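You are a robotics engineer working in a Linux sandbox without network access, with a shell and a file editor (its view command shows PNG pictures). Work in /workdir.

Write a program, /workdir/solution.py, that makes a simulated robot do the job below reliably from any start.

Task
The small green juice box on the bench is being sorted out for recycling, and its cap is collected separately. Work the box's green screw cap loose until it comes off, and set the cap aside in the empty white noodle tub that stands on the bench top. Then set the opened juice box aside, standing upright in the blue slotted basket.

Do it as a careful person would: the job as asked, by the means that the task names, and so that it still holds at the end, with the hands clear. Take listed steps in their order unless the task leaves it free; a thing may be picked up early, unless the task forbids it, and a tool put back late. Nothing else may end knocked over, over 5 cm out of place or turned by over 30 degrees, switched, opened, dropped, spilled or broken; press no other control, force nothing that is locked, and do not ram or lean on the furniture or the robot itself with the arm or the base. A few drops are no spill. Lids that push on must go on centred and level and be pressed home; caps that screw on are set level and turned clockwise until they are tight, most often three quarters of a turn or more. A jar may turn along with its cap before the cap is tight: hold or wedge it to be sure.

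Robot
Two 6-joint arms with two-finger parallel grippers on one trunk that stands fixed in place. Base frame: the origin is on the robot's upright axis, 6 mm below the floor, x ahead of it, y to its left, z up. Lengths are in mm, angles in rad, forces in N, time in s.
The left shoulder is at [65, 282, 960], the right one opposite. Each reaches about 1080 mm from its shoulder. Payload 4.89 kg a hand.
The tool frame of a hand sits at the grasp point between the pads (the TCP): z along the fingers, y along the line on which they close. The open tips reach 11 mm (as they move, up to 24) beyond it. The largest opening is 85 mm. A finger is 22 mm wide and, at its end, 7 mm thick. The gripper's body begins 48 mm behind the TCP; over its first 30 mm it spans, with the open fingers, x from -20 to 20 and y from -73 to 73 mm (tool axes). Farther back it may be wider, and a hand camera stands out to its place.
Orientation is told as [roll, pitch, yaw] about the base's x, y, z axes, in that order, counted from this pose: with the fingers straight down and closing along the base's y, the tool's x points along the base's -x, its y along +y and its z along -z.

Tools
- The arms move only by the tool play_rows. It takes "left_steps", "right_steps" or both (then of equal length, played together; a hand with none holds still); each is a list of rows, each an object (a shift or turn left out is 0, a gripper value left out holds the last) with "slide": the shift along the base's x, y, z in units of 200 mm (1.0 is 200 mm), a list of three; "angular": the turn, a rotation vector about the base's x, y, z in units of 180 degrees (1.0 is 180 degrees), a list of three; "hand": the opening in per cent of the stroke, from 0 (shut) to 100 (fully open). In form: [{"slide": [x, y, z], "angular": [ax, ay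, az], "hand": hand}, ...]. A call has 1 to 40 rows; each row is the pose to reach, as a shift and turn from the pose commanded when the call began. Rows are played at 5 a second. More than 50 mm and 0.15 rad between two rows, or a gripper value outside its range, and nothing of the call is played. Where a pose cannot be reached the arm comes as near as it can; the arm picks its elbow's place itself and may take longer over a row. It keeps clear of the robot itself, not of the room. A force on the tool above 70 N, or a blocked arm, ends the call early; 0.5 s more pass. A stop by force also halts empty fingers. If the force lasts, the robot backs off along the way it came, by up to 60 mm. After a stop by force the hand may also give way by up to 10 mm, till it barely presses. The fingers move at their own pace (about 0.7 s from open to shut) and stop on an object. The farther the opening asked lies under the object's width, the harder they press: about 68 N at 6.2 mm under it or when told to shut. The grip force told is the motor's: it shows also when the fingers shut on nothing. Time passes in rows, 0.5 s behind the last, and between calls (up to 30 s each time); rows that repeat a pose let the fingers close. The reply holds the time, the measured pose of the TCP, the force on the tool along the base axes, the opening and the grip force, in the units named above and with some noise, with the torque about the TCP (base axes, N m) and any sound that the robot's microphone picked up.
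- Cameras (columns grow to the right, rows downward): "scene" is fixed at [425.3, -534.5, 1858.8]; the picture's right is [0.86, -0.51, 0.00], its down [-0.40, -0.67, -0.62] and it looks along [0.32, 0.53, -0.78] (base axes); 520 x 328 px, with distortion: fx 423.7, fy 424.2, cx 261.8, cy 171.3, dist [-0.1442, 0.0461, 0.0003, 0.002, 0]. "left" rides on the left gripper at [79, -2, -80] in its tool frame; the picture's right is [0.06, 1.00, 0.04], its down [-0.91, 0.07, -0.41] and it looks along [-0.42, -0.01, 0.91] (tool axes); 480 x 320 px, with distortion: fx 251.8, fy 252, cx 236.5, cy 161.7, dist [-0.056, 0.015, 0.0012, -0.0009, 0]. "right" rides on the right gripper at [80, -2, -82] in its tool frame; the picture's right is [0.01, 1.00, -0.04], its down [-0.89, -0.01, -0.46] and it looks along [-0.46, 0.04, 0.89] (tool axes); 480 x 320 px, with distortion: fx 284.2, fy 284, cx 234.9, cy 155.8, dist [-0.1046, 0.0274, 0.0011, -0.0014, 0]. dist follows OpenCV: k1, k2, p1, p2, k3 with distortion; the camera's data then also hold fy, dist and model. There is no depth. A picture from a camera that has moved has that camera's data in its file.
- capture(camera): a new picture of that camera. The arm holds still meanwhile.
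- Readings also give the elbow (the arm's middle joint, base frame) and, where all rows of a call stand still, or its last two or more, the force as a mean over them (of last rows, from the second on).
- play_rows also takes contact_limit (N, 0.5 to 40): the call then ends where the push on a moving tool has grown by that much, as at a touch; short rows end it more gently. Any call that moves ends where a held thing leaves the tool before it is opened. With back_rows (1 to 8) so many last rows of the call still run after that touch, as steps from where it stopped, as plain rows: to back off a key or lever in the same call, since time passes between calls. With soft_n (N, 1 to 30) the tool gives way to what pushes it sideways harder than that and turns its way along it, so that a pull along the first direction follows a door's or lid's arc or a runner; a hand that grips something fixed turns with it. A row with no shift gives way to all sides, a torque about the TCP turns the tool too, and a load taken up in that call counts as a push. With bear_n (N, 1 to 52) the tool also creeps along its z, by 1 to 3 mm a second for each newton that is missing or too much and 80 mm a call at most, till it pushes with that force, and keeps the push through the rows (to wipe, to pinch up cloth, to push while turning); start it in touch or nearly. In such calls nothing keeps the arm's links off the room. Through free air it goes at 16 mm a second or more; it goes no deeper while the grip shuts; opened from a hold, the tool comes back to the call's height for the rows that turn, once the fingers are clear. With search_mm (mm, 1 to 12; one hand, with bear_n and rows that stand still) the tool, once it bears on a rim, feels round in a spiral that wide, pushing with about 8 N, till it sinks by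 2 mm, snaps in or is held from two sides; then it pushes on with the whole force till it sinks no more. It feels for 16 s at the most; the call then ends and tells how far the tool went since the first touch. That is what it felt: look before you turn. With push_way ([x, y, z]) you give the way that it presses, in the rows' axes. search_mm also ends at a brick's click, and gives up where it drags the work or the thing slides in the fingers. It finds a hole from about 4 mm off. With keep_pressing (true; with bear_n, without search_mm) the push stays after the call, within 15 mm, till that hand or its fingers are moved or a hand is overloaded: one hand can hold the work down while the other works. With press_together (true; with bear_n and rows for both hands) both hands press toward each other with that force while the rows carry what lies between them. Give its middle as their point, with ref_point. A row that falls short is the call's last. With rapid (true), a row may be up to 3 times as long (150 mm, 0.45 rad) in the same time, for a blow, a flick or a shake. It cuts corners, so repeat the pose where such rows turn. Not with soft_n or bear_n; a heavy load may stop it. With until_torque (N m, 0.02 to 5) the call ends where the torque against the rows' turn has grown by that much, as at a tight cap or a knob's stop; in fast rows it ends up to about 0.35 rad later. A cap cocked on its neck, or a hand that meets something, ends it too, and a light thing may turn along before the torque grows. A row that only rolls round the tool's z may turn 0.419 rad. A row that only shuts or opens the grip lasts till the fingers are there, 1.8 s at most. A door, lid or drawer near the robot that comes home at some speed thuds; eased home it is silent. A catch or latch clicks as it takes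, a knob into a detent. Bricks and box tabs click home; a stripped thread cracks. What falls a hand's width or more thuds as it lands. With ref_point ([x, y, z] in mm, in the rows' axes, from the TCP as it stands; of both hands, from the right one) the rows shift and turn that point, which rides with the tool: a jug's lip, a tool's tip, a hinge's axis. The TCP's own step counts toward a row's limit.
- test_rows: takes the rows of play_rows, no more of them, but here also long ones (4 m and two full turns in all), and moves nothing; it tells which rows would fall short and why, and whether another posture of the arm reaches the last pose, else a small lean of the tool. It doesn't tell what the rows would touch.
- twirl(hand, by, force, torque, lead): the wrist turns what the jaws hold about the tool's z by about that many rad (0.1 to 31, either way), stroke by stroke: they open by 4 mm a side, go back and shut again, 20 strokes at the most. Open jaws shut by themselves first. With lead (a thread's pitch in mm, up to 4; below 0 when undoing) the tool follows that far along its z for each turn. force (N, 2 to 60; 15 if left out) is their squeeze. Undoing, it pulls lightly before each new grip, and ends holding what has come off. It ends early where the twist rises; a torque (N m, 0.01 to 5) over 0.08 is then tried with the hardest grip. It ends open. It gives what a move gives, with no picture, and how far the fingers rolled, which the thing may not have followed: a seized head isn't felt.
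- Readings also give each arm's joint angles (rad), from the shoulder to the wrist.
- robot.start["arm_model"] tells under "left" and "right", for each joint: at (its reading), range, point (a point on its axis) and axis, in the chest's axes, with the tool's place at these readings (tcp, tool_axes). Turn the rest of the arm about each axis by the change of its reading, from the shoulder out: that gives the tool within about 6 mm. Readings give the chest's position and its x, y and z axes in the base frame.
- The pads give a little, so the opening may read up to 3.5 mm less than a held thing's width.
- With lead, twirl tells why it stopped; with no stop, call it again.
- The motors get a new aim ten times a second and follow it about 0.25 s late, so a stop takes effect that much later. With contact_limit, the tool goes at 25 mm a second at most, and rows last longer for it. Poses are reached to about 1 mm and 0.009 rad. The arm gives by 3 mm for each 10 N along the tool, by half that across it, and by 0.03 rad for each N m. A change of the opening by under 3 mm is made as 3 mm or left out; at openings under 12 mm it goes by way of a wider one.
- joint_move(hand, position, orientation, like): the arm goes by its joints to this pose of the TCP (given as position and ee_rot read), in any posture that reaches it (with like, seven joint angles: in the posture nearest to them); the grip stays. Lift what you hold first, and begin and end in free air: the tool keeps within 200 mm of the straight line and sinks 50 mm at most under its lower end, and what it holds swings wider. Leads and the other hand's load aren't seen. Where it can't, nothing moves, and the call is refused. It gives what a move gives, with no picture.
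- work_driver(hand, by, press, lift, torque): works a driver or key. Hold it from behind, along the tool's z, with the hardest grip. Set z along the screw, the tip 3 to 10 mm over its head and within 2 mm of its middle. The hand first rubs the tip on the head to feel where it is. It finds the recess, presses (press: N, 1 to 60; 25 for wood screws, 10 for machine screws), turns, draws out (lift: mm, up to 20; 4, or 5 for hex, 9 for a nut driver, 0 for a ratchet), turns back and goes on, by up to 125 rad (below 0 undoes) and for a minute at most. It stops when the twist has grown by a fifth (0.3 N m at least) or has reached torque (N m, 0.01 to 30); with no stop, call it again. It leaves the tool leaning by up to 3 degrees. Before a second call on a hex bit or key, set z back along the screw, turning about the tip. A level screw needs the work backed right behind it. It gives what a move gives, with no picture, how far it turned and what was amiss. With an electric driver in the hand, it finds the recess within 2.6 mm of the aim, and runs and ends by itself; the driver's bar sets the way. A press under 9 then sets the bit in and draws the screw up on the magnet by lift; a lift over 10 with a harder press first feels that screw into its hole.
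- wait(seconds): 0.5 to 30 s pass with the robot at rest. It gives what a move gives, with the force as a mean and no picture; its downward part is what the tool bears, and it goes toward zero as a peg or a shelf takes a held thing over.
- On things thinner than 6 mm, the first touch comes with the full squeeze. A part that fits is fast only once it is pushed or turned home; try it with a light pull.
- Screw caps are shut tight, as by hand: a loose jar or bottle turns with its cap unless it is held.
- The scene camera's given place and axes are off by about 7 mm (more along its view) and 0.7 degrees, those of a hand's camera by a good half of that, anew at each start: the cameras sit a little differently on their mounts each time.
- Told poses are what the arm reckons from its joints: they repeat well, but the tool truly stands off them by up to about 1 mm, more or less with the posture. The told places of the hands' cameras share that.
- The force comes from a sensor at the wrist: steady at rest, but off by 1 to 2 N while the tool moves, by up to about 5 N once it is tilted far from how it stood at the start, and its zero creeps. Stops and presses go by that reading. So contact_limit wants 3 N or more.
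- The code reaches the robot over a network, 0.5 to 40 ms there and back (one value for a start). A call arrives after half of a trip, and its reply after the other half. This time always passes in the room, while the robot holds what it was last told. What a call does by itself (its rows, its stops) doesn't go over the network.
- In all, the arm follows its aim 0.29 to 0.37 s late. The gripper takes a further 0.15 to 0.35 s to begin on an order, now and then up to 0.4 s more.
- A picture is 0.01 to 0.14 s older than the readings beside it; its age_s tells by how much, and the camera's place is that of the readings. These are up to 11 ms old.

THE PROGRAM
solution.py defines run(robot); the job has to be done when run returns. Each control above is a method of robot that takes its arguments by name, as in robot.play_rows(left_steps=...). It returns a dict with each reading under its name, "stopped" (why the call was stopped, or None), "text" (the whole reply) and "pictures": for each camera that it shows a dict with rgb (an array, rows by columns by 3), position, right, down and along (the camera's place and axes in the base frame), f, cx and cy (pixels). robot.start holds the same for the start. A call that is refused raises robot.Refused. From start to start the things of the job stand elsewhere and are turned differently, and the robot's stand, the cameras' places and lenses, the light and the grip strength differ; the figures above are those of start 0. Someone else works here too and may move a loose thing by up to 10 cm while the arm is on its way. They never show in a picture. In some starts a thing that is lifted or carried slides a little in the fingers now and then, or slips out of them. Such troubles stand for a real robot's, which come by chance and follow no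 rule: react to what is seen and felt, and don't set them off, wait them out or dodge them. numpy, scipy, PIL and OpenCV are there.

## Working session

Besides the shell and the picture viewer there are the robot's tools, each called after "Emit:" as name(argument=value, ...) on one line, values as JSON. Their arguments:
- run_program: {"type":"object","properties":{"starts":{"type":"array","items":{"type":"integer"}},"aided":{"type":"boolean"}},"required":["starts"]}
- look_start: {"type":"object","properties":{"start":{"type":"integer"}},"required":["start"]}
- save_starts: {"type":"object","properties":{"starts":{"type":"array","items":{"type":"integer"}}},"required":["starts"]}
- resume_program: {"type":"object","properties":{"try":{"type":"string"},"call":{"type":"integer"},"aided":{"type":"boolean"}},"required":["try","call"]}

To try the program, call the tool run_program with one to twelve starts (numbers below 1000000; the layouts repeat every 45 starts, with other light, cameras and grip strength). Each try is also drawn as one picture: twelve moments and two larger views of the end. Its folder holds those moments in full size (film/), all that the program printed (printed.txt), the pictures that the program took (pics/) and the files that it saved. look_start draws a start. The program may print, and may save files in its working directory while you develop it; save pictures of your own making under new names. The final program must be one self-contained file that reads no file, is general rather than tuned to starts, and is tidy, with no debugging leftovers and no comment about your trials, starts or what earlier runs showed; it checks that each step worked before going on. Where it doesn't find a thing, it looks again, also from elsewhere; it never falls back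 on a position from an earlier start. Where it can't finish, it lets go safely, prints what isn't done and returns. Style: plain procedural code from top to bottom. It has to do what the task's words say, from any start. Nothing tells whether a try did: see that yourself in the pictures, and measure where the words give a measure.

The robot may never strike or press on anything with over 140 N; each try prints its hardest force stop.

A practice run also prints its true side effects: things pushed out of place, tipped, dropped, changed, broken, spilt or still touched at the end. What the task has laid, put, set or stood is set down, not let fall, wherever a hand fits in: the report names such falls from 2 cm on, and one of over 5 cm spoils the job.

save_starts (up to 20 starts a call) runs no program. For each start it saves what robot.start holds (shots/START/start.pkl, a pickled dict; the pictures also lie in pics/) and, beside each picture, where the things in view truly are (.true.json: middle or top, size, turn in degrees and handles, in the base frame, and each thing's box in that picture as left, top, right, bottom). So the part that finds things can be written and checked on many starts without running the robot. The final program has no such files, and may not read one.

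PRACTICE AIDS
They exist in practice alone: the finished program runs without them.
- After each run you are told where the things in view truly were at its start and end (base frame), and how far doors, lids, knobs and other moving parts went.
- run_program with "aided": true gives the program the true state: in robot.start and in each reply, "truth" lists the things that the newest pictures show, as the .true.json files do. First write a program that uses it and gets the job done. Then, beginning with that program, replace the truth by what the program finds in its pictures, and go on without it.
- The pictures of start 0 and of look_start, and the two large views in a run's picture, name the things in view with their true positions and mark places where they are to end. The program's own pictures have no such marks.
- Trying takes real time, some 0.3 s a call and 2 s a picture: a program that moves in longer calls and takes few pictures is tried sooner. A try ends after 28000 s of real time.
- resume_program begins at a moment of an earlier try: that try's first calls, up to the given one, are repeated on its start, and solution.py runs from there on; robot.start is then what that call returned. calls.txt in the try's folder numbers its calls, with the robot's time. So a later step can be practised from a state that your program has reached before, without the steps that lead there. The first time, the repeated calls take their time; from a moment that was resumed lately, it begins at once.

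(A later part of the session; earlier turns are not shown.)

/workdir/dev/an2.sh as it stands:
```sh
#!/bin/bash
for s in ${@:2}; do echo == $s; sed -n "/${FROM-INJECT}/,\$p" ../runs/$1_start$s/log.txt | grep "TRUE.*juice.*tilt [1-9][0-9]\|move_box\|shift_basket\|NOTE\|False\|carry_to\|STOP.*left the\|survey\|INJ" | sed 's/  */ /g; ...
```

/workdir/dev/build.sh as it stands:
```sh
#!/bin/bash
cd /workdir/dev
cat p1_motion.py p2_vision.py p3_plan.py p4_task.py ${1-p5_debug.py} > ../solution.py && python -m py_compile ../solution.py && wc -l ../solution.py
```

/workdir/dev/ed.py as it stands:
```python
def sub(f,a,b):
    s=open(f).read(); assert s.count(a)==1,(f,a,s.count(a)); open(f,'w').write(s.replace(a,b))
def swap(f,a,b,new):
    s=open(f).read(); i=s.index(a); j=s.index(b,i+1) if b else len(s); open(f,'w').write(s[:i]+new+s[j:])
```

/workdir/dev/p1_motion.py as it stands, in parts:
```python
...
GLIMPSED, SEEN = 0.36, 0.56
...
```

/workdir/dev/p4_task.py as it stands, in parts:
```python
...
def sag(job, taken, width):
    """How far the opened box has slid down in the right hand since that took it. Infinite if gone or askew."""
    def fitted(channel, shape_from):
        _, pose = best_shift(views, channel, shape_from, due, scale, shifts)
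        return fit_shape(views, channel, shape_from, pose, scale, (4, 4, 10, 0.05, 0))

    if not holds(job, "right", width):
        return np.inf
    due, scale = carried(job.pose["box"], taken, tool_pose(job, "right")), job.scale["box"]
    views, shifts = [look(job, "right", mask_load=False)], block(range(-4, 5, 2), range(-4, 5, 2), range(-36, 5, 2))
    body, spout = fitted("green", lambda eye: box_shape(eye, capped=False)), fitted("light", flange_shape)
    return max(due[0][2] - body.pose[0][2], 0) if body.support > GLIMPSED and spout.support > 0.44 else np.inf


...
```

Emit:
run_program(starts=[481,526,515,506,495,498,500,505,511,520], aided=true)

```text
start 481: the program ran to its end; ended at 356 s after 251 calls; force stops 0; side effects: none; picture: runs/036_start481/film.png
truly, at the start (base frame, mm): juice box middle [747.0, 130.0, 824.0], turned -58.0 degrees; noodle tub middle [788.0, 298.0, 808.0], turned 170.0 degrees; lid middle [747.0, 130.0, 881.0], turned -58.0 degrees; paper ball middle [965.0, 301.0, 787.0], turned -22.0 degrees; green basket's bag middle [1027.0, 650.0, 904.0]; green basket's bag drawstring middle [1034.0, 655.0, 906.0]; waste basket middle [1028.0, 648.0, 870.0], turned 7.0 degrees
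truly, at the end (base frame, mm): juice box middle [1003.0, 49.0, 828.0], turned -58.0 degrees; noodle tub middle [788.0, 298.0, 808.0], turned 170.0 degrees; lid middle [787.0, 299.0, 774.0], turned -17.0 degrees

start 526: the program ran to its end; ended at 367 s after 251 calls; force stops 0; side effects: none; picture: runs/036_start526/film.png
truly, at the start (base frame, mm): juice box middle [747.0, 130.0, 824.0], turned -58.0 degrees; noodle tub middle [787.0, 299.0, 808.0], turned 170.0 degrees; blue waste basket top [985.0, 35.0, 769.0], turned 0.0 degrees; lid middle [747.0, 130.0, 881.0], turned -58.0 degrees
truly, at the end (base frame, mm): juice box middle [1005.0, 45.0, 828.0], turned -59.0 degrees; noodle tub middle [788.0, 299.0, 808.0], turned 170.0 degrees; lid middle [789.0, 299.0, 774.0], turned 0.0 degrees

start 515: the program ran to its end; ended at 220 s after 138 calls; force stops 0; side effects: none; picture: runs/036_start515/film.png
truly, at the start (base frame, mm): juice box middle [735.0, 165.0, 816.0], turned -152.0 degrees; noodle tub middle [731.0, 268.0, 800.0], turned 76.0 degrees; waste basket middle [861.0, -6.0, 863.0], turned 0.0 degrees; lid middle [735.0, 165.0, 873.0], turned -152.0 degrees
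truly, at the end (base frame, mm): juice box middle [881.0, 5.0, 820.0], turned -148.0 degrees; noodle tub middle [731.0, 268.0, 800.0], turned 76.0 degrees; lid middle [732.0, 268.0, 767.0], turned -77.0 degrees

start 506: the program ran to its end; ended at 202 s after 132 calls; force stops 0; side effects: none; picture: runs/036_start506/film.png
truly, at the start (base frame, mm): juice box middle [867.0, 292.0, 813.0], turned 179.0 degrees; noodle tub middle [711.0, 282.0, 797.0], turned 97.0 degrees; blue waste basket top [864.0, -128.0, 758.0], turned 16.0 degrees; waste basket middle [864.0, -128.0, 860.0], turned 16.0 degrees; lid middle [867.0, 292.0, 870.0], turned 179.0 degrees
truly, at the end (base frame, mm): juice box middle [883.0, -119.0, 817.0], turned 115.0 degrees; noodle tub middle [711.0, 282.0, 797.0], turned 97.0 degrees; lid middle [712.0, 284.0, 764.0], turned 154.0 degrees

start 495: the program ran to its end; ended at 493 s after 317 calls; force stops 0; side effects: none; picture: runs/036_start495/film.png
truly, at the start (base frame, mm): juice box middle [828.0, 204.0, 825.0], turned -68.0 degrees; noodle tub middle [746.0, 314.0, 809.0], turned -121.0 degrees; blue waste basket top [937.0, -97.0, 770.0], turned 5.0 degrees; lid middle [828.0, 204.0, 882.0], turned -68.0 degrees; waste basket middle [937.0, -97.0, 871.0], turned 5.0 degrees
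truly, at the end (base frame, mm): juice box middle [959.0, -98.0, 829.0], turned 177.0 degrees; noodle tub middle [746.0, 314.0, 809.0], turned -121.0 degrees; blue waste basket top [937.0, -97.0, 770.0], turned 5.0 degrees; lid middle [747.0, 315.0, 775.0], turned -40.0 degrees

start 498: the program ran to its end; ended at 190 s after 116 calls; force stops 0; side effects: none; picture: runs/036_start498/film.png
truly, at the start (base frame, mm): juice box middle [714.0, 206.0, 817.0], turned -117.0 degrees; noodle tub middle [740.0, 397.0, 800.0], turned -4.0 degrees; lid middle [714.0, 206.0, 874.0], turned -117.0 degrees
truly, at the end (base frame, mm): noodle tub middle [740.0, 397.0, 800.0], turned -4.0 degrees; lid middle [740.0, 399.0, 767.0], turned -104.0 degrees

start 500: the program ran to its end; ended at 188 s after 117 calls; force stops 0; side effects: none; picture: runs/036_start500/film.png
truly, at the start (base frame, mm): juice box middle [855.0, 81.0, 812.0], turned 84.0 degrees; noodle tub middle [799.0, 510.0, 796.0], turned -159.0 degrees; blue waste basket top [956.0, -69.0, 757.0], turned 13.0 degrees; waste basket middle [956.0, -69.0, 858.0], turned 13.0 degrees; lid middle [855.0, 81.0, 869.0], turned 84.0 degrees
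truly, at the end (base frame, mm): juice box middle [972.0, -68.0, 816.0], turned 89.0 degrees; noodle tub middle [800.0, 510.0, 796.0], turned -159.0 degrees; lid middle [800.0, 511.0, 762.0], turned 115.0 degrees

start 505: the program ran to its end; ended at 206 s after 137 calls; force stops 0; side effects: none; picture: runs/036_start505/film.png
truly, at the start (base frame, mm): juice box middle [835.0, 224.0, 816.0], turned 99.0 degrees; noodle tub middle [782.0, 439.0, 800.0], turned -47.0 degrees; blue waste basket top [912.0, -55.0, 761.0], turned 2.0 degrees; waste basket middle [912.0, -55.0, 862.0], turned 2.0 degrees; lid middle [835.0, 224.0, 873.0], turned 99.0 degrees; paper ball middle [952.0, -194.0, 778.0], turned -11.0 degrees
truly, at the end (base frame, mm): juice box middle [933.0, -60.0, 820.0], turned 77.0 degrees; noodle tub middle [782.0, 439.0, 800.0], turned -47.0 degrees; blue waste basket top [912.0, -55.0, 761.0], turned 2.0 degrees; lid middle [782.0, 437.0, 766.0], turned 111.0 degrees

start 511: the program ran to its end; ended at 210 s after 136 calls; force stops 0; side effects: none; picture: runs/036_start511/film.png
truly, at the start (base frame, mm): juice box middle [867.0, 162.0, 823.0], turned 44.0 degrees; noodle tub middle [690.0, 354.0, 807.0], turned 88.0 degrees; blue waste basket top [881.0, 13.0, 768.0], turned 14.0 degrees; lid middle [867.0, 162.0, 880.0], turned 44.0 degrees; green basket's bag middle [974.0, 613.0, 903.0]; green basket's bag drawstring middle [981.0, 618.0, 906.0]; waste basket middle [975.0, 611.0, 869.0], turned 3.0 degrees; orange peel middle [974.0, 612.0, 845.0], turned 73.0 degrees; outer folded bag strip middle [987.0, 392.0, 776.0], its own corners [[878.0, 446.0, 764.0], [884.0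, 327.0, 764.0], [991.0, 332.0, 765.0], [985.0, 452.0, 765.0]], 37% lying open; wad of stained kitchen paper middle [976.0, 612.0, 804.0], turned 88.0 degrees; bin bag roll middle [1007.0, 393.0, 783.0], turned -87.0 degrees
truly, at the end (base frame, mm): juice box middle [902.0, 11.0, 827.0], turned -7.0 degrees; noodle tub middle [690.0, 354.0, 807.0], turned 88.0 degrees; lid middle [689.0, 353.0, 774.0], turned 36.0 degrees

start 520: the program ran to its end; ended at 463 s after 315 calls; force stops 0; side effects: none; picture: runs/036_start520/film.png
truly, at the start (base frame, mm): juice box middle [810.0, 287.0, 815.0], turned -167.0 degrees; noodle tub middle [770.0, 428.0, 798.0], turned -36.0 degrees; blue waste basket top [910.0, -85.0, 759.0], turned 18.0 degrees; lid middle [810.0, 287.0, 872.0], turned -167.0 degrees; waste basket middle [910.0, -85.0, 861.0], turned 18.0 degrees
truly, at the end (base frame, mm): juice box middle [930.0, -74.0, 819.0], turned -153.0 degrees; noodle tub middle [771.0, 428.0, 798.0], turned -36.0 degrees; lid middle [772.0, 429.0, 765.0], turned -101.0 degrees
```

```bash
cd /workdir/dev && tail -12 ../runs/036_start498/log.txt | cut -c1-200; for s in 481 526 515 506 495 498 500 505 511 520; do echo == $s $(cat ../runs/036_start$s/printed.txt); grep -h " sag " ../runs/036_start$s/log.txt | sed 's/.*-> //' | tr '\n' ' '; grep -c "thud" ../runs/036_start$s/log.txt; done; N=40 FROM=open_box ./an2.sh 036 495 520 | cut -c1-170
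```

```text
      160s #103 travel right <[ 926.5  -73.  1093.1] az27 ln22 x27> -> True | at [ 926.   -73.  1093.8] gap 34.9 sq 34.3 F [0.4, 0.6, -0.5]
      162s #105 still_there basket right -> True
        TRUE v22 juice box [927.0, -71.0, 1062.0] z[1003.0, 1121.0] yaw -152.0 tilt 0
        162s #106 find_thing  -> [fit<[958.7 -56.  757.6] az0 ln0 x0> s1.001 sup0.99 n112] basket[v22] all [(0.99, 112), (0.99, 112), (0.2, 88)]
      163s #107 touch_down right <[971.5 -49.4 854.9] az27 ln22 x27> -> -2.7 | at [971.6 -49.4 852.2] gap 34.9 sq 33.7 F [1.1, 0.3, 0.2]
        STOP #110 play_rows stopped in row 15 (right hand): the force on the tool changed by as much as was asked; the commanded pose now   
      177s #110 let_go right 48.8 <[ 926.9  -72.1 1093.1] az27 ln22 x27> -> None | at [ 926.7  -72.4 1093. ] gap 85.3 sq 0.0 F [1.0, 0.8, 1.5]
    185s #113 spout_at right 12 -> True
      TRUE v23 juice box [973.0, -48.0, 821.0] z[762.0, 880.0] yaw -153.0 tilt 0
185s #114 free_hands  -> True
185s #114 restore_basket  -> True
185s #114 travel right <[ 540.  -380.  1096.4] az0 ln0 x180> -> True | at [ 540.5 -380.  1096. ] gap 85.3 sq 0.1 F [0.0, 0.5, 0.4]
== 481
0 0 0 0
== 526
1.8 1.7 1.4 0
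== 515
6.1 6.0 6.0 0
== 506
2.1 1.9 2.2 0
== 495
0.1 5.0 6.2 5.1 5.1 3.6 3.6 3.7 1
== 498
5.7 3.4 0.6 0
== 500
3.4 3.2 3.3 0
== 505
1.2 5.7 5.6 0
== 511
2.1 2.6 5.2 0
== 520
3.0 6.0 0.2 29.7 4.0 4.0 0.7 0.9 0.9 1
== 495
 38s #36 move_box left <[829. 203.8 901.6] az0 ln0 x174> 26.8 60 <[817.5 200. 765.6] az0 ln0 x-43> -> None
 179s #114 carry_to_basket 46.9 -> False
 186s #121 lower_into_basket <[818.3 200.5 856.8] az48 ln22 x48> 46.9 -> False
 186s #122 travel right <[ 910.2 -109.7 1106.2] az25 ln22 x26> -> False | at [ 816.2 22.7 1145.7] gap 40.3 sq 0.2 F [-0.1, -1.0, 1.0]
 STOP #124  in row 6 (right hand): the held thing left the tool
 NOTE #124 heard thud
 TRUE v25 juice box [857.0, 113.0, 784.0] z[765.0, 804.0] yaw -50.0 tilt 90
 212s #147 move_box left <[856. 112.2 796.6] az0 ln0 x-141> 47.1 60 <[880.8 75. 782.2] az-180 ln90 x-90> -> None
 TRUE v32 juice box [831.0, 75.0, 784.0] z[765.0, 804.0] yaw 90.0 tilt 90
 276s #179 move_box left <[833.7 74.7 796.6] az-0 ln20 x180> 47.2 60 <[751.2 25. 765.6] az0 ln0 x20> -> None
 276s #179 take left box <[833.7 74.7 796.6] az-0 ln20 x180> 47.2 18 60 -> False
 288s #183 still_there box left -> False
 TRUE v34 juice box [810.0, 27.0, 784.0] z[765.0, 804.0] yaw 90.0 tilt 90
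 304s #198 move_box left <[812.4 27. 796.6] az-0 ln20 x180> 47.2 60 <[751.2 25. 765.6] az0 ln0 x20> -> None
 332s #210 travel left <[746.1 40.2 877.8] az-70 ln70 x-70> -> False | at [775.4 34.2 884.6] gap 41.0 sq 0.1 F [1.3, -0.5, 0.4]
 STOP #212  in row 17 (left hand): the held thing left the tool
 TRUE v40 juice box [779.0, 2.0, 784.0] z[765.0, 804.0] yaw 140.0 tilt 90
 357s #229 move_box left <[780.6 3.6 796.6] az50 ln30 x-130> 47.0 60 <[825. 50. 765.6] az0 ln0 x0> -> None
 423s #264 carry_to_basket 36.4 -> False
 426s #269 travel right <[ 824.1 53.3 1098. ] az1 ln22 x0> -> False | at [823.6 53.6 969.5] gap 33.4 sq 0.1 F [1.4, 0.0, 0.8]
 STOP #271  in row 5 (right hand): the held thing left the tool
 455s #294 carry_to_basket 36.5 -> True
== 520
 37s #36 move_box left <[810.3 286.7 890.8] az0 ln0 x180> 27.0 60 <[781.3 250. 756.2] az0 ln0 x63> -> None
 STOP #47  in row 3 (left hand): the held thing left the tool
 63s #56 move_box left <[810. 285.8 889.9] az0 ln0 x180> 27.0 60 <[781.3 250. 756.2] az0 ln0 x63> -> None
 198s #133 carry_to_basket 36.5 -> False
 203s #138 travel right <[ 805.4 101.3 1090.1] az64 ln22 x64> -> False | at [ 805.2 102. 1089.8] gap 33.3 sq 0.7 F [-0.2, 0.5, 0.1]
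 STOP #140  in row 10 (right hand): the held thing left the tool
 NOTE #140 heard thud
 TRUE v27 juice box [888.0, 141.0, 774.0] z[755.0, 794.0] yaw -59.0 tilt 90
 232s #163 move_box left <[888.6 141.1 787.2] az0 ln0 x-149> 47.1 60 <[886. 100. 773.5] az180 ln90 x-90> -> None
 TRUE v34 juice box [829.0, 101.0, 774.0] z[755.0, 794.0] yaw 90.0 tilt 90
 293s #195 move_box left <[833.2 101. 787.2] az0 ln20 x-180> 47.1 60 <[752.9 25. 756.2] az0 ln0 x20> -> None
 359s #231 carry_to_basket 46.6 -> False
 400s #264 carry_to_basket 36.4 -> False
 403s #269 travel right <[ 782.8 86.8 1090.5] az77 ln22 x76> -> False | at [782.9 86.3 956.2] gap 33.3 sq 0.0 F [-0.8, 0.0, -0.2]
 STOP #271  in row 4 (right hand): the held thing left the tool
 427s #294 carry_to_basket 36.3 -> True
```

```bash
cd /workdir/dev && cat > f3.py <<'E'
from ed import *
sub('p4_task.py','if body.support > GLIMPSED and spout.support > 0.44 else','if min(body.support, spout.support) > GLIMPSED else')
E
python f3.py && ./build.sh
```

```text
1631 ../solution.py
```

Emit:
run_program(starts=[541,542,544,546,547,548,549,552,553,554,555,557], aided=true)

```text
start 541: the program ran to its end; ended at 180 s after 114 calls; force stops 0; side effects: none; picture: runs/037_start541/film.png
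truly, at the start (base frame, mm): juice box middle [771.0, 48.0, 822.0], turned 123.0 degrees; noodle tub middle [782.0, 409.0, 806.0], turned -36.0 degrees; blue waste basket top [912.0, -129.0, 767.0], turned -1.0 degrees; lid middle [771.0, 48.0, 879.0], turned 123.0 degrees; waste basket middle [912.0, -129.0, 869.0], turned -1.0 degrees
truly, at the end (base frame, mm): juice box middle [936.0, -136.0, 826.0], turned 163.0 degrees; noodle tub middle [782.0, 409.0, 806.0], turned -36.0 degrees; blue waste basket top [912.0, -129.0, 767.0], turned -1.0 degrees; lid middle [783.0, 410.0, 773.0], turned 152.0 degrees

start 542: the program ran to its end; ended at 182 s after 112 calls; force stops 0; side effects: none; picture: runs/037_start542/film.png
truly, at the start (base frame, mm): juice box middle [747.0, -23.0, 813.0], turned -131.0 degrees; noodle tub middle [860.0, 171.0, 797.0], turned 81.0 degrees; blue waste basket top [894.0, -216.0, 758.0], turned 9.0 degrees; waste basket middle [894.0, -216.0, 859.0], turned 9.0 degrees; lid middle [747.0, -23.0, 870.0], turned -131.0 degrees
truly, at the end (base frame, mm): juice box middle [914.0, -208.0, 817.0], turned -162.0 degrees; noodle tub middle [860.0, 171.0, 797.0], turned 81.0 degrees

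start 544: the program ran to its end; ended at 222 s after 134 calls; force stops 0; side effects: none; picture: runs/037_start544/film.png
truly, at the start (base frame, mm): juice box middle [840.0, 291.0, 819.0], turned -1.0 degrees; noodle tub middle [726.0, 274.0, 803.0], turned -116.0 degrees; blue waste basket top [898.0, -46.0, 764.0], turned -12.0 degrees; waste basket middle [898.0, -46.0, 865.0], turned -12.0 degrees; lid middle [840.0, 291.0, 876.0], turned -1.0 degrees
truly, at the end (base frame, mm): juice box middle [917.0, -36.0, 823.0], turned 29.0 degrees; noodle tub middle [726.0, 274.0, 803.0], turned -116.0 degrees; blue waste basket top [898.0, -46.0, 764.0], turned -12.0 degrees; lid middle [728.0, 275.0, 770.0], turned 49.0 degrees

start 546: the program ran to its end; ended at 356 s after 245 calls; force stops 0; side effects: none; picture: runs/037_start546/film.png
truly, at the start (base frame, mm): juice box middle [798.0, 283.0, 824.0], turned -12.0 degrees; noodle tub middle [851.0, 546.0, 808.0], turned -165.0 degrees; blue waste basket top [934.0, 0.0, 769.0], turned 0.0 degrees; lid middle [798.0, 283.0, 881.0], turned -12.0 degrees; waste basket middle [934.0, 0.0, 871.0], turned 0.0 degrees
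truly, at the end (base frame, mm): juice box middle [956.0, 1.0, 828.0], turned -176.0 degrees; noodle tub middle [851.0, 546.0, 808.0], turned -165.0 degrees; blue waste basket top [934.0, 0.0, 769.0], turned 0.0 degrees

start 547: the program ran to its end; ended at 213 s after 144 calls; force stops 0; side effects: none; picture: runs/037_start547/film.png
truly, at the start (base frame, mm): juice box middle [828.0, 143.0, 818.0], turned -106.0 degrees; noodle tub middle [719.0, 298.0, 802.0], turned 124.0 degrees; waste basket middle [883.0, -109.0, 864.0], turned -4.0 degrees; lid middle [828.0, 143.0, 875.0], turned -106.0 degrees; paper ball middle [960.0, -177.0, 779.0], turned -54.0 degrees
truly, at the end (base frame, mm): juice box middle [904.0, -99.0, 822.0], turned -154.0 degrees; noodle tub middle [719.0, 298.0, 802.0], turned 124.0 degrees; lid middle [719.0, 297.0, 769.0], turned -104.0 degrees

start 548: the program ran to its end; ended at 226 s after 142 calls; force stops 0; side effects: none; picture: runs/037_start548/film.png
truly, at the start (base frame, mm): juice box middle [724.0, -61.0, 827.0], turned -60.0 degrees; noodle tub middle [792.0, 287.0, 810.0], turned 63.0 degrees; lid middle [724.0, -61.0, 884.0], turned -60.0 degrees; waste basket middle [879.0, -120.0, 873.0], turned -7.0 degrees
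truly, at the end (base frame, mm): juice box middle [901.0, -123.0, 831.0], turned -14.0 degrees; noodle tub middle [793.0, 287.0, 810.0], turned 63.0 degrees; lid middle [795.0, 288.0, 777.0], turned -48.0 degrees

start 549: the program ran to its end; ended at 283 s after 197 calls; force stops 0; side effects: none; picture: runs/037_start549/film.png
truly, at the start (base frame, mm): juice box middle [741.0, -65.0, 826.0], turned -30.0 degrees; noodle tub middle [847.0, 369.0, 809.0], turned -76.0 degrees; lid middle [741.0, -65.0, 883.0], turned -30.0 degrees; waste basket middle [868.0, -138.0, 872.0], turned 1.0 degrees
truly, at the end (base frame, mm): juice box middle [890.0, -144.0, 830.0], turned -16.0 degrees; noodle tub middle [847.0, 369.0, 809.0], turned -76.0 degrees; lid middle [847.0, 370.0, 776.0], turned 15.0 degrees

start 552: the program ran to its end; ended at 221 s after 136 calls; force stops 0; side effects: none; picture: runs/037_start552/film.png
truly, at the start (base frame, mm): juice box middle [747.0, 11.0, 812.0], turned -162.0 degrees; noodle tub middle [795.0, 423.0, 796.0], turned 72.0 degrees; blue waste basket top [868.0, -95.0, 757.0], turned -6.0 degrees; lid middle [747.0, 11.0, 869.0], turned -162.0 degrees; waste basket middle [868.0, -95.0, 858.0], turned -6.0 degrees; paper ball middle [904.0, 110.0, 773.0], turned -41.0 degrees
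truly, at the end (base frame, mm): juice box middle [889.0, -99.0, 816.0], turned 166.0 degrees; noodle tub middle [795.0, 423.0, 796.0], turned 72.0 degrees; lid middle [796.0, 422.0, 762.0], turned -142.0 degrees

start 553: the program ran to its end; ended at 355 s after 224 calls; force stops 0; side effects: none; picture: runs/037_start553/film.png
truly, at the start (base frame, mm): juice box middle [1042.0, -98.0, 814.0], turned -93.0 degrees; noodle tub middle [742.0, 224.0, 798.0], turned 20.0 degrees; waste basket middle [897.0, -122.0, 861.0], turned -3.0 degrees
truly, at the end (base frame, mm): juice box middle [917.0, -115.0, 818.0], turned -154.0 degrees; noodle tub middle [742.0, 224.0, 798.0], turned 20.0 degrees; lid middle [742.0, 223.0, 765.0], turned -134.0 degrees

start 554: the program ran to its end; ended at 217 s after 138 calls; force stops 0; side effects: none; picture: runs/037_start554/film.png
truly, at the start (base frame, mm): juice box middle [823.0, 206.0, 811.0], turned -143.0 degrees; noodle tub middle [724.0, 580.0, 795.0], turned -28.0 degrees; lid middle [823.0, 206.0, 868.0], turned -143.0 degrees; paper ball middle [924.0, 256.0, 776.0], turned -107.0 degrees; green basket's bag middle [961.0, 589.0, 891.0]; green basket's bag drawstring middle [968.0, 595.0, 894.0]; outer folded bag strip middle [979.0, 369.0, 764.0], its own corners [[869.0, 421.0, 753.0], [877.0, 301.0, 753.0], [984.0, 309.0, 753.0], [975.0, 428.0, 753.0]], 37% lying open; waste basket middle [962.0, 588.0, 858.0], turned 4.0 degrees; bin bag roll middle [999.0, 370.0, 771.0], turned -86.0 degrees; inner folded bag strip middle [998.0, 370.0, 769.0], its own corners [[976.0, 428.0, 753.0], [985.0, 309.0, 753.0], [1006.0, 310.0, 754.0], [997.0, 430.0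, 754.0]], 15% lying open; waste basket middle [879.0, -48.0, 858.0], turned -1.0 degrees; wad of stained kitchen paper middle [963.0, 588.0, 792.0], turned 89.0 degrees; orange peel middle [1030.0, 256.0, 759.0], turned 1.0 degrees
truly, at the end (base frame, mm): juice box middle [901.0, -52.0, 815.0], turned 170.0 degrees; noodle tub middle [724.0, 580.0, 795.0], turned -28.0 degrees; lid middle [725.0, 580.0, 762.0], turned -141.0 degrees

start 555: the program ran to its end; ended at 421 s after 272 calls; force stops 0; side effects: none; picture: runs/037_start555/film.png
truly, at the start (base frame, mm): juice box middle [689.0, 141.0, 811.0], turned 5.0 degrees; noodle tub middle [839.0, 394.0, 795.0], turned -68.0 degrees; blue waste basket top [886.0, -151.0, 756.0], turned 10.0 degrees; lid middle [689.0, 141.0, 868.0], turned 5.0 degrees; waste basket middle [886.0, -151.0, 857.0], turned 10.0 degrees
truly, at the end (base frame, mm): juice box middle [906.0, -142.0, 815.0], turned -157.0 degrees; noodle tub middle [839.0, 394.0, 795.0], turned -68.0 degrees; blue waste basket top [886.0, -151.0, 756.0], turned 10.0 degrees; lid middle [839.0, 395.0, 761.0], turned 23.0 degrees

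start 557: the program ran to its end; ended at 215 s after 136 calls; force stops 0; side effects: none; picture: runs/037_start557/film.png
truly, at the start (base frame, mm): juice box middle [833.0, 59.0, 824.0], turned 137.0 degrees; noodle tub middle [849.0, 190.0, 808.0], turned 34.0 degrees; blue waste basket top [847.0, -149.0, 769.0], turned 2.0 degrees; lid middle [833.0, 59.0, 881.0], turned 137.0 degrees; waste basket middle [847.0, -149.0, 870.0], turned 2.0 degrees
truly, at the end (base frame, mm): juice box middle [868.0, -157.0, 828.0], turned 164.0 degrees; noodle tub middle [849.0, 190.0, 808.0], turned 34.0 degrees; blue waste basket top [848.0, -149.0, 769.0], turned 2.0 degrees; waste basket middle [848.0, -149.0, 870.0], turned 2.0 degrees
```

```bash
cd /workdir/dev && cat ../runs/037_*/printed.txt; for s in 542 546 557; do grep "TRUE.* lid" ../runs/037_start$s/log.txt | tail -1; grep cap_in_tub ../runs/037_start$s/log.txt; done; ./build.sh "" && cd .. && grep -n -i -E "truth|pickle|open\(|debug|trial|start [0-9]|print\(" solution.py; awk 'length>120' solution.py; python -m pyflakes solution.py 2>&1 | head; python - <<'E'
import ast,re
s=open('/workdir/solution.py').read(); t=ast.parse(s)
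names=[n.name for n in t.body if isinstance(n,ast.FunctionDef)]
for n in t.body:
    if isinstance(n,ast.Assign): names+=[x.id for tg in n.targets for x in ast.walk(tg) if isinstance(x,ast.Name)]
print([n for n in names if len(re.findall(r'\b'+n+r'\b',s))<2])
E
```

```text
      TRUE v13 lid [861.0, 171.0, 764.0] z[758.0, 769.0] yaw -120.0 tilt 0
    117s #67 cap_in_tub  -> True
      TRUE v22 lid [863.0, 555.0, 775.0] z[769.0, 780.0] yaw -93.0 tilt 0
    182s #122 cap_in_tub  -> True
      TRUE v16 lid [849.0, 190.0, 774.0] z[769.0, 780.0] yaw -164.0 tilt 0
    149s #89 cap_in_tub  -> True
1553 ../solution.py
607:    trials = [best_shift(views, channel, shape_from, pose, scale, shifts) for pose in poses]
608:    return fit_shape(views, channel, shape_from, max(trials, key=lambda trial: trial[0])[1], scale, leeway)
1530:        print("Stopped:", error)
1553:        print("Not done:", ", ".join(undone))
python3.13: No module named pyflakes
['run']
```

```bash
cd /workdir/dev && cat > f4.py <<'E'
from ed import *
sub('p2_vision.py','    trials = [best_shift','    options = [best_shift')
sub('p2_vision.py','max(trials, key=lambda trial: trial[0])','max(options, key=lambda option: option[0])')
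E
python f4.py && ./build.sh "" && cp ../solution.py final_v1.py && tail -3 ../solution.py
```

```text
1553 ../solution.py
            undone.append(words)
    if undone:
        print("Not done:", ", ".join(undone))
```

Emit:
run_program(starts=[35,36,37,38,39,40,41,42,43,44], aided=false)

```text
start 35: the program ran to its end; ended at 223 s after 140 calls; force stops 0; side effects: none; picture: runs/038_start35/film.png
truly, at the start (base frame, mm): juice box middle [783.0, -13.0, 817.0], turned -119.0 degrees; noodle tub middle [827.0, 238.0, 801.0], turned 95.0 degrees; lid middle [783.0, -13.0, 874.0], turned -119.0 degrees; waste basket middle [924.0, -103.0, 863.0], turned -10.0 degrees
truly, at the end (base frame, mm): juice box middle [943.0, -94.0, 821.0], turned -155.0 degrees; noodle tub middle [827.0, 238.0, 801.0], turned 95.0 degrees

start 36: the program ran to its end; ended at 214 s after 139 calls; force stops 0; side effects: none; picture: runs/038_start36/film.png
truly, at the start (base frame, mm): juice box middle [896.0, 77.0, 816.0], turned 1.0 degrees; noodle tub middle [808.0, 491.0, 800.0], turned 158.0 degrees; blue waste basket top [948.0, -75.0, 761.0], turned 2.0 degrees; waste basket middle [948.0, -75.0, 862.0], turned 2.0 degrees; lid middle [896.0, 77.0, 873.0], turned 1.0 degrees
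truly, at the end (base frame, mm): juice box middle [968.0, -65.0, 820.0], turned -63.0 degrees; noodle tub middle [808.0, 491.0, 800.0], turned 158.0 degrees; lid middle [808.0, 493.0, 766.0], turned -27.0 degrees

start 37: the program ran to its end; ended at 219 s after 137 calls; force stops 0; side effects: none; picture: runs/038_start37/film.png
truly, at the start (base frame, mm): juice box middle [929.0, -22.0, 828.0], turned 120.0 degrees; noodle tub middle [863.0, 357.0, 812.0], turned 92.0 degrees; blue waste basket top [909.0, -166.0, 773.0], turned 12.0 degrees; waste basket middle [909.0, -166.0, 874.0], turned 12.0 degrees; lid middle [929.0, -22.0, 885.0], turned 120.0 degrees
truly, at the end (base frame, mm): juice box middle [929.0, -158.0, 832.0], turned 112.0 degrees; noodle tub middle [864.0, 357.0, 812.0], turned 92.0 degrees; blue waste basket top [909.0, -166.0, 773.0], turned 12.0 degrees

start 38: the program ran to its end; ended at 211 s after 139 calls; force stops 0; side effects: none; picture: runs/038_start38/film.png
truly, at the start (base frame, mm): juice box middle [952.0, 272.0, 824.0], turned -20.0 degrees; noodle tub middle [722.0, 542.0, 808.0], turned -104.0 degrees; lid middle [952.0, 272.0, 881.0], turned -20.0 degrees; waste basket middle [908.0, -22.0, 870.0], turned 7.0 degrees; green basket's bag middle [983.0, 592.0, 903.0]; green basket's bag drawstring middle [989.0, 598.0, 906.0]; waste basket middle [984.0, 591.0, 870.0], turned 6.0 degrees
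truly, at the end (base frame, mm): juice box middle [930.0, -19.0, 828.0], turned -87.0 degrees; noodle tub middle [722.0, 542.0, 808.0], turned -104.0 degrees; lid middle [723.0, 544.0, 774.0], turned -47.0 degrees

start 39: the program ran to its end; ended at 180 s after 115 calls; force stops 0; side effects: none; picture: runs/038_start39/film.png
truly, at the start (base frame, mm): juice box middle [784.0, 51.0, 827.0], turned -79.0 degrees; noodle tub middle [725.0, 309.0, 810.0], turned -39.0 degrees; blue waste basket top [859.0, -117.0, 771.0], turned -20.0 degrees; lid middle [784.0, 51.0, 884.0], turned -79.0 degrees; waste basket middle [859.0, -117.0, 873.0], turned -20.0 degrees
truly, at the end (base frame, mm): noodle tub middle [725.0, 309.0, 810.0], turned -39.0 degrees; blue waste basket top [859.0, -117.0, 771.0], turned -20.0 degrees; lid middle [725.0, 307.0, 777.0], turned -61.0 degrees

start 40: the program ran to its end; ended at 214 s after 146 calls; force stops 0; side effects: none; picture: runs/038_start40/film.png
truly, at the start (base frame, mm): juice box middle [753.0, 112.0, 829.0], turned 15.0 degrees; noodle tub middle [800.0, 328.0, 812.0], turned 120.0 degrees; blue waste basket top [843.0, -136.0, 773.0], turned -8.0 degrees; waste basket middle [843.0, -136.0, 875.0], turned -8.0 degrees; lid middle [753.0, 112.0, 886.0], turned 15.0 degrees; paper ball middle [935.0, -263.0, 791.0], turned 12.0 degrees
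truly, at the end (base frame, mm): juice box middle [865.0, -142.0, 833.0], turned -16.0 degrees; noodle tub middle [800.0, 328.0, 812.0], turned 120.0 degrees; blue waste basket top [843.0, -136.0, 773.0], turned -8.0 degrees; lid middle [800.0, 328.0, 779.0], turned 25.0 degrees

start 41: the program ran to its end; ended at 568 s after 400 calls; force stops 0; side effects: none; picture: runs/038_start41/film.png
truly, at the start (base frame, mm): juice box middle [692.0, 129.0, 824.0], turned -14.0 degrees; noodle tub middle [733.0, 514.0, 808.0], turned -74.0 degrees; blue waste basket top [863.0, -70.0, 769.0], turned 8.0 degrees; lid middle [692.0, 129.0, 881.0], turned -14.0 degrees; waste basket middle [863.0, -70.0, 870.0], turned 8.0 degrees
truly, at the end (base frame, mm): juice box middle [884.0, -73.0, 828.0], turned 169.0 degrees; noodle tub middle [733.0, 514.0, 808.0], turned -74.0 degrees

start 42: the program ran to its end; ended at 181 s after 114 calls; force stops 0; side effects: none; picture: runs/038_start42/film.png
truly, at the start (base frame, mm): juice box middle [734.0, -48.0, 814.0], turned 175.0 degrees; noodle tub middle [770.0, 156.0, 797.0], turned -155.0 degrees; blue waste basket top [896.0, -129.0, 758.0], turned -8.0 degrees; lid middle [734.0, -48.0, 871.0], turned 175.0 degrees; waste basket middle [896.0, -129.0, 860.0], turned -8.0 degrees; paper ball middle [982.0, -253.0, 774.0], turned -36.0 degrees
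truly, at the end (base frame, mm): juice box middle [918.0, -135.0, 818.0], turned 165.0 degrees; noodle tub middle [770.0, 156.0, 797.0], turned -155.0 degrees

start 43: the program ran to its end; ended at 264 s after 197 calls; force stops 0; side effects: none; picture: runs/038_start43/film.png
truly, at the start (base frame, mm): juice box middle [807.0, 3.0, 815.0], turned -106.0 degrees; noodle tub middle [774.0, 416.0, 798.0], turned -42.0 degrees; blue waste basket top [950.0, -42.0, 759.0], turned -4.0 degrees; lid middle [807.0, 3.0, 872.0], turned -106.0 degrees
truly, at the end (base frame, mm): juice box middle [971.0, -43.0, 819.0], turned -88.0 degrees; noodle tub middle [774.0, 416.0, 798.0], turned -42.0 degrees; light switch rocker middle [479.0, -746.0, 1188.0], turned to 7.0 degrees (shut -7.0, open 7.0); lid middle [775.0, 415.0, 765.0], turned -69.0 degrees
truly, parts that move: light switch rocker turns from -7 (shut) to 7 (open) degrees: 7 at the start, 7 to 7 on the way, 7 at the end

start 44: the program ran to its end; ended at 180 s after 111 calls; force stops 0; side effects: none; picture: runs/038_start44/film.png
truly, at the start (base frame, mm): juice box middle [775.0, 87.0, 811.0], turned 52.0 degrees; noodle tub middle [831.0, 426.0, 795.0], turned -57.0 degrees; blue waste basket top [848.0, -123.0, 756.0], turned -14.0 degrees; waste basket middle [848.0, -123.0, 857.0], turned -14.0 degrees; lid middle [775.0, 87.0, 868.0], turned 52.0 degrees; paper ball middle [970.0, -201.0, 771.0], turned 36.0 degrees
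truly, at the end (base frame, mm): juice box middle [867.0, -112.0, 815.0], turned 26.0 degrees; noodle tub middle [831.0, 426.0, 795.0], turned -57.0 degrees; lid middle [833.0, 433.0, 761.0], turned 40.0 degrees
```

```bash
cd /workdir/runs && for s in 35 36 37 38 39 40 41 42 43 44; do echo "== $s: $(cat 038_start$s/printed.txt) $(ls 038_start$s/pics/*.png | wc -l) pics"; done; ls 038_start41 038_start41/pics | head -70 | tr '\n' ' '; echo; sed -n 60,75p 038_start41/calls.txt | cut -c1-200; grep -l -i -E "left the tool|thud" 038_*/calls.txt
```

```text
== 35:  30 pics
== 36:  30 pics
== 37:  30 pics
== 38:  30 pics
== 39:  27 pics
== 40:  34 pics
== 41:  85 pics
== 42:  27 pics
== 43:  42 pics
== 44:  27 pics
038_start41: calls.txt film film.png pics printed.txt solution.py  038_start41/pics: 000_left.json 000_left.png 000_right.json 000_right.png 000_scene.json 000_scene.png 003_left.json 003_left.png 009_left.json 009_left.png 012_left.json 012_left.png 015_right.json 015_right.png 019_right.json 019_right.png 022_right.json 022_right.png 031_left.json 031_left.png 034_left.json 034_left.png 038_left.json 038_left.png 041_left.json 041_left.png 047_left.json 047_left.png 052_left.json 052_left.png 074_left.json 074_left.png 083_left.json 083_left.png 091_right.json 091_right.png 094_right.json 094_right.png 097_right.json 097_right.png 100_right.json 100_right.png 104_right.json 104_right.png 113_right.json 113_right.png 117_right.json 117_right.png 120_right.json 120_right.png 123_right.json 123_right.png 128_right.json 128_right.png 130_right.json 130_right.png 133_right.json 133_right.png 138_right.json 138_right.png 140_right.json 
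60 99.8 s test_rows
61 104.0 s play_rows
62 104.0 s capture
63 104.2 s test_rows
64 105.5 s play_rows
65 110.3 s play_rows
66 112.2 s play_rows
67 115.1 s play_rows
68 116.5 s play_rows
69 116.5 s capture
70 116.8 s test_rows
71 120.6 s play_rows
72 120.8 s test_rows
73 125.8 s play_rows
74 125.8 s test_rows
75 126.7 s play_rows
```

View /workdir/runs/038_start41/film.png

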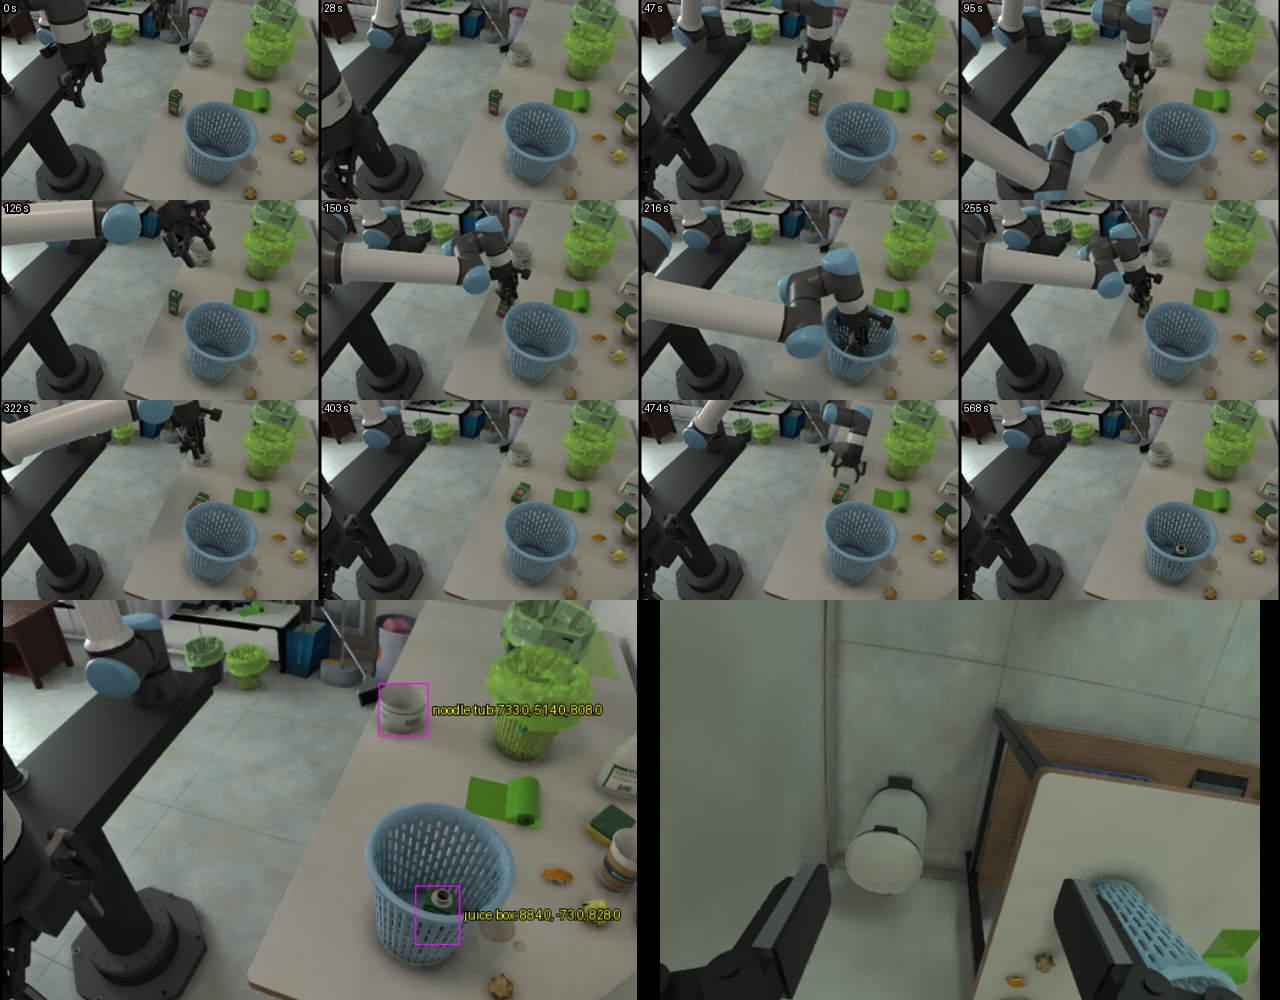

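```bash
cd /workdir/dev && cat > fin.py <<'E'
import sys,glob,json,cv2,numpy as np
run=sys.argv[1]; ids=sys.argv[2:]; tiles=[]
for s in ids:
    d=f'/workdir/runs/{run}_start{s}/pics/'; P=sorted(glob.glob(d+'*.png'))[3:]
    calls=open(d+'../calls.txt').read().splitlines(); tw=max(i for i,l in enumerate(calls) if 'twirl' in l)
    n=sum('capture' in l for l in calls[:tw]); k=n
    while k+1<len(P) and 'left' in P[k+1]: k+=1
    for p in (P[k],P[-1]):
        im=cv2.resize(cv2.imread(p),(330,220),interpolation=cv2.INTER_AREA); cv2.putText(im,f'{s} {p[-13:-4].split("/")[-1]}',(4,16),0,.5,(0,255,255),1); tiles.append(im)
while len(tiles)%4: tiles.append(0*tiles[0])
cv2.imwrite('/workdir/view/fin.png',np.vstack([np.hstack(tiles[i:i+4]) for i in range(0,len(tiles),4)]))
E
python fin.py 038 35 36 37 38 39 40 41 42 43 44
cat > seq.py <<'E'
import sys,glob,cv2,numpy as np
tiles=[]
for a in sys.argv[2:]:
    r,lo,hi=a.split(':'); P=sorted(glob.glob(f'/workdir/runs/{r}/pics/*.png'))[3:][int(lo):int(hi)]
    for p in P:
        im=cv2.resize(cv2.imread(p),(180,120),interpolation=cv2.INTER_AREA); cv2.putText(im,r[9:]+' '+p.split('/')[-1][:5],(3,12),0,.4,(0,255,255),1); tiles.append(im)
while len(tiles)%8: tiles.append(0*tiles[0])
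cv2.imwrite('/workdir/view/'+sys.argv[1],np.vstack([np.hstack(tiles[i:i+8]) for i in range(0,len(tiles),8)]))
E
python seq.py seq41.png 038_start41:18:82; python seq.py seq43.png 038_start43:8:40 038_start40:8:32
```

```text
(no output)
```

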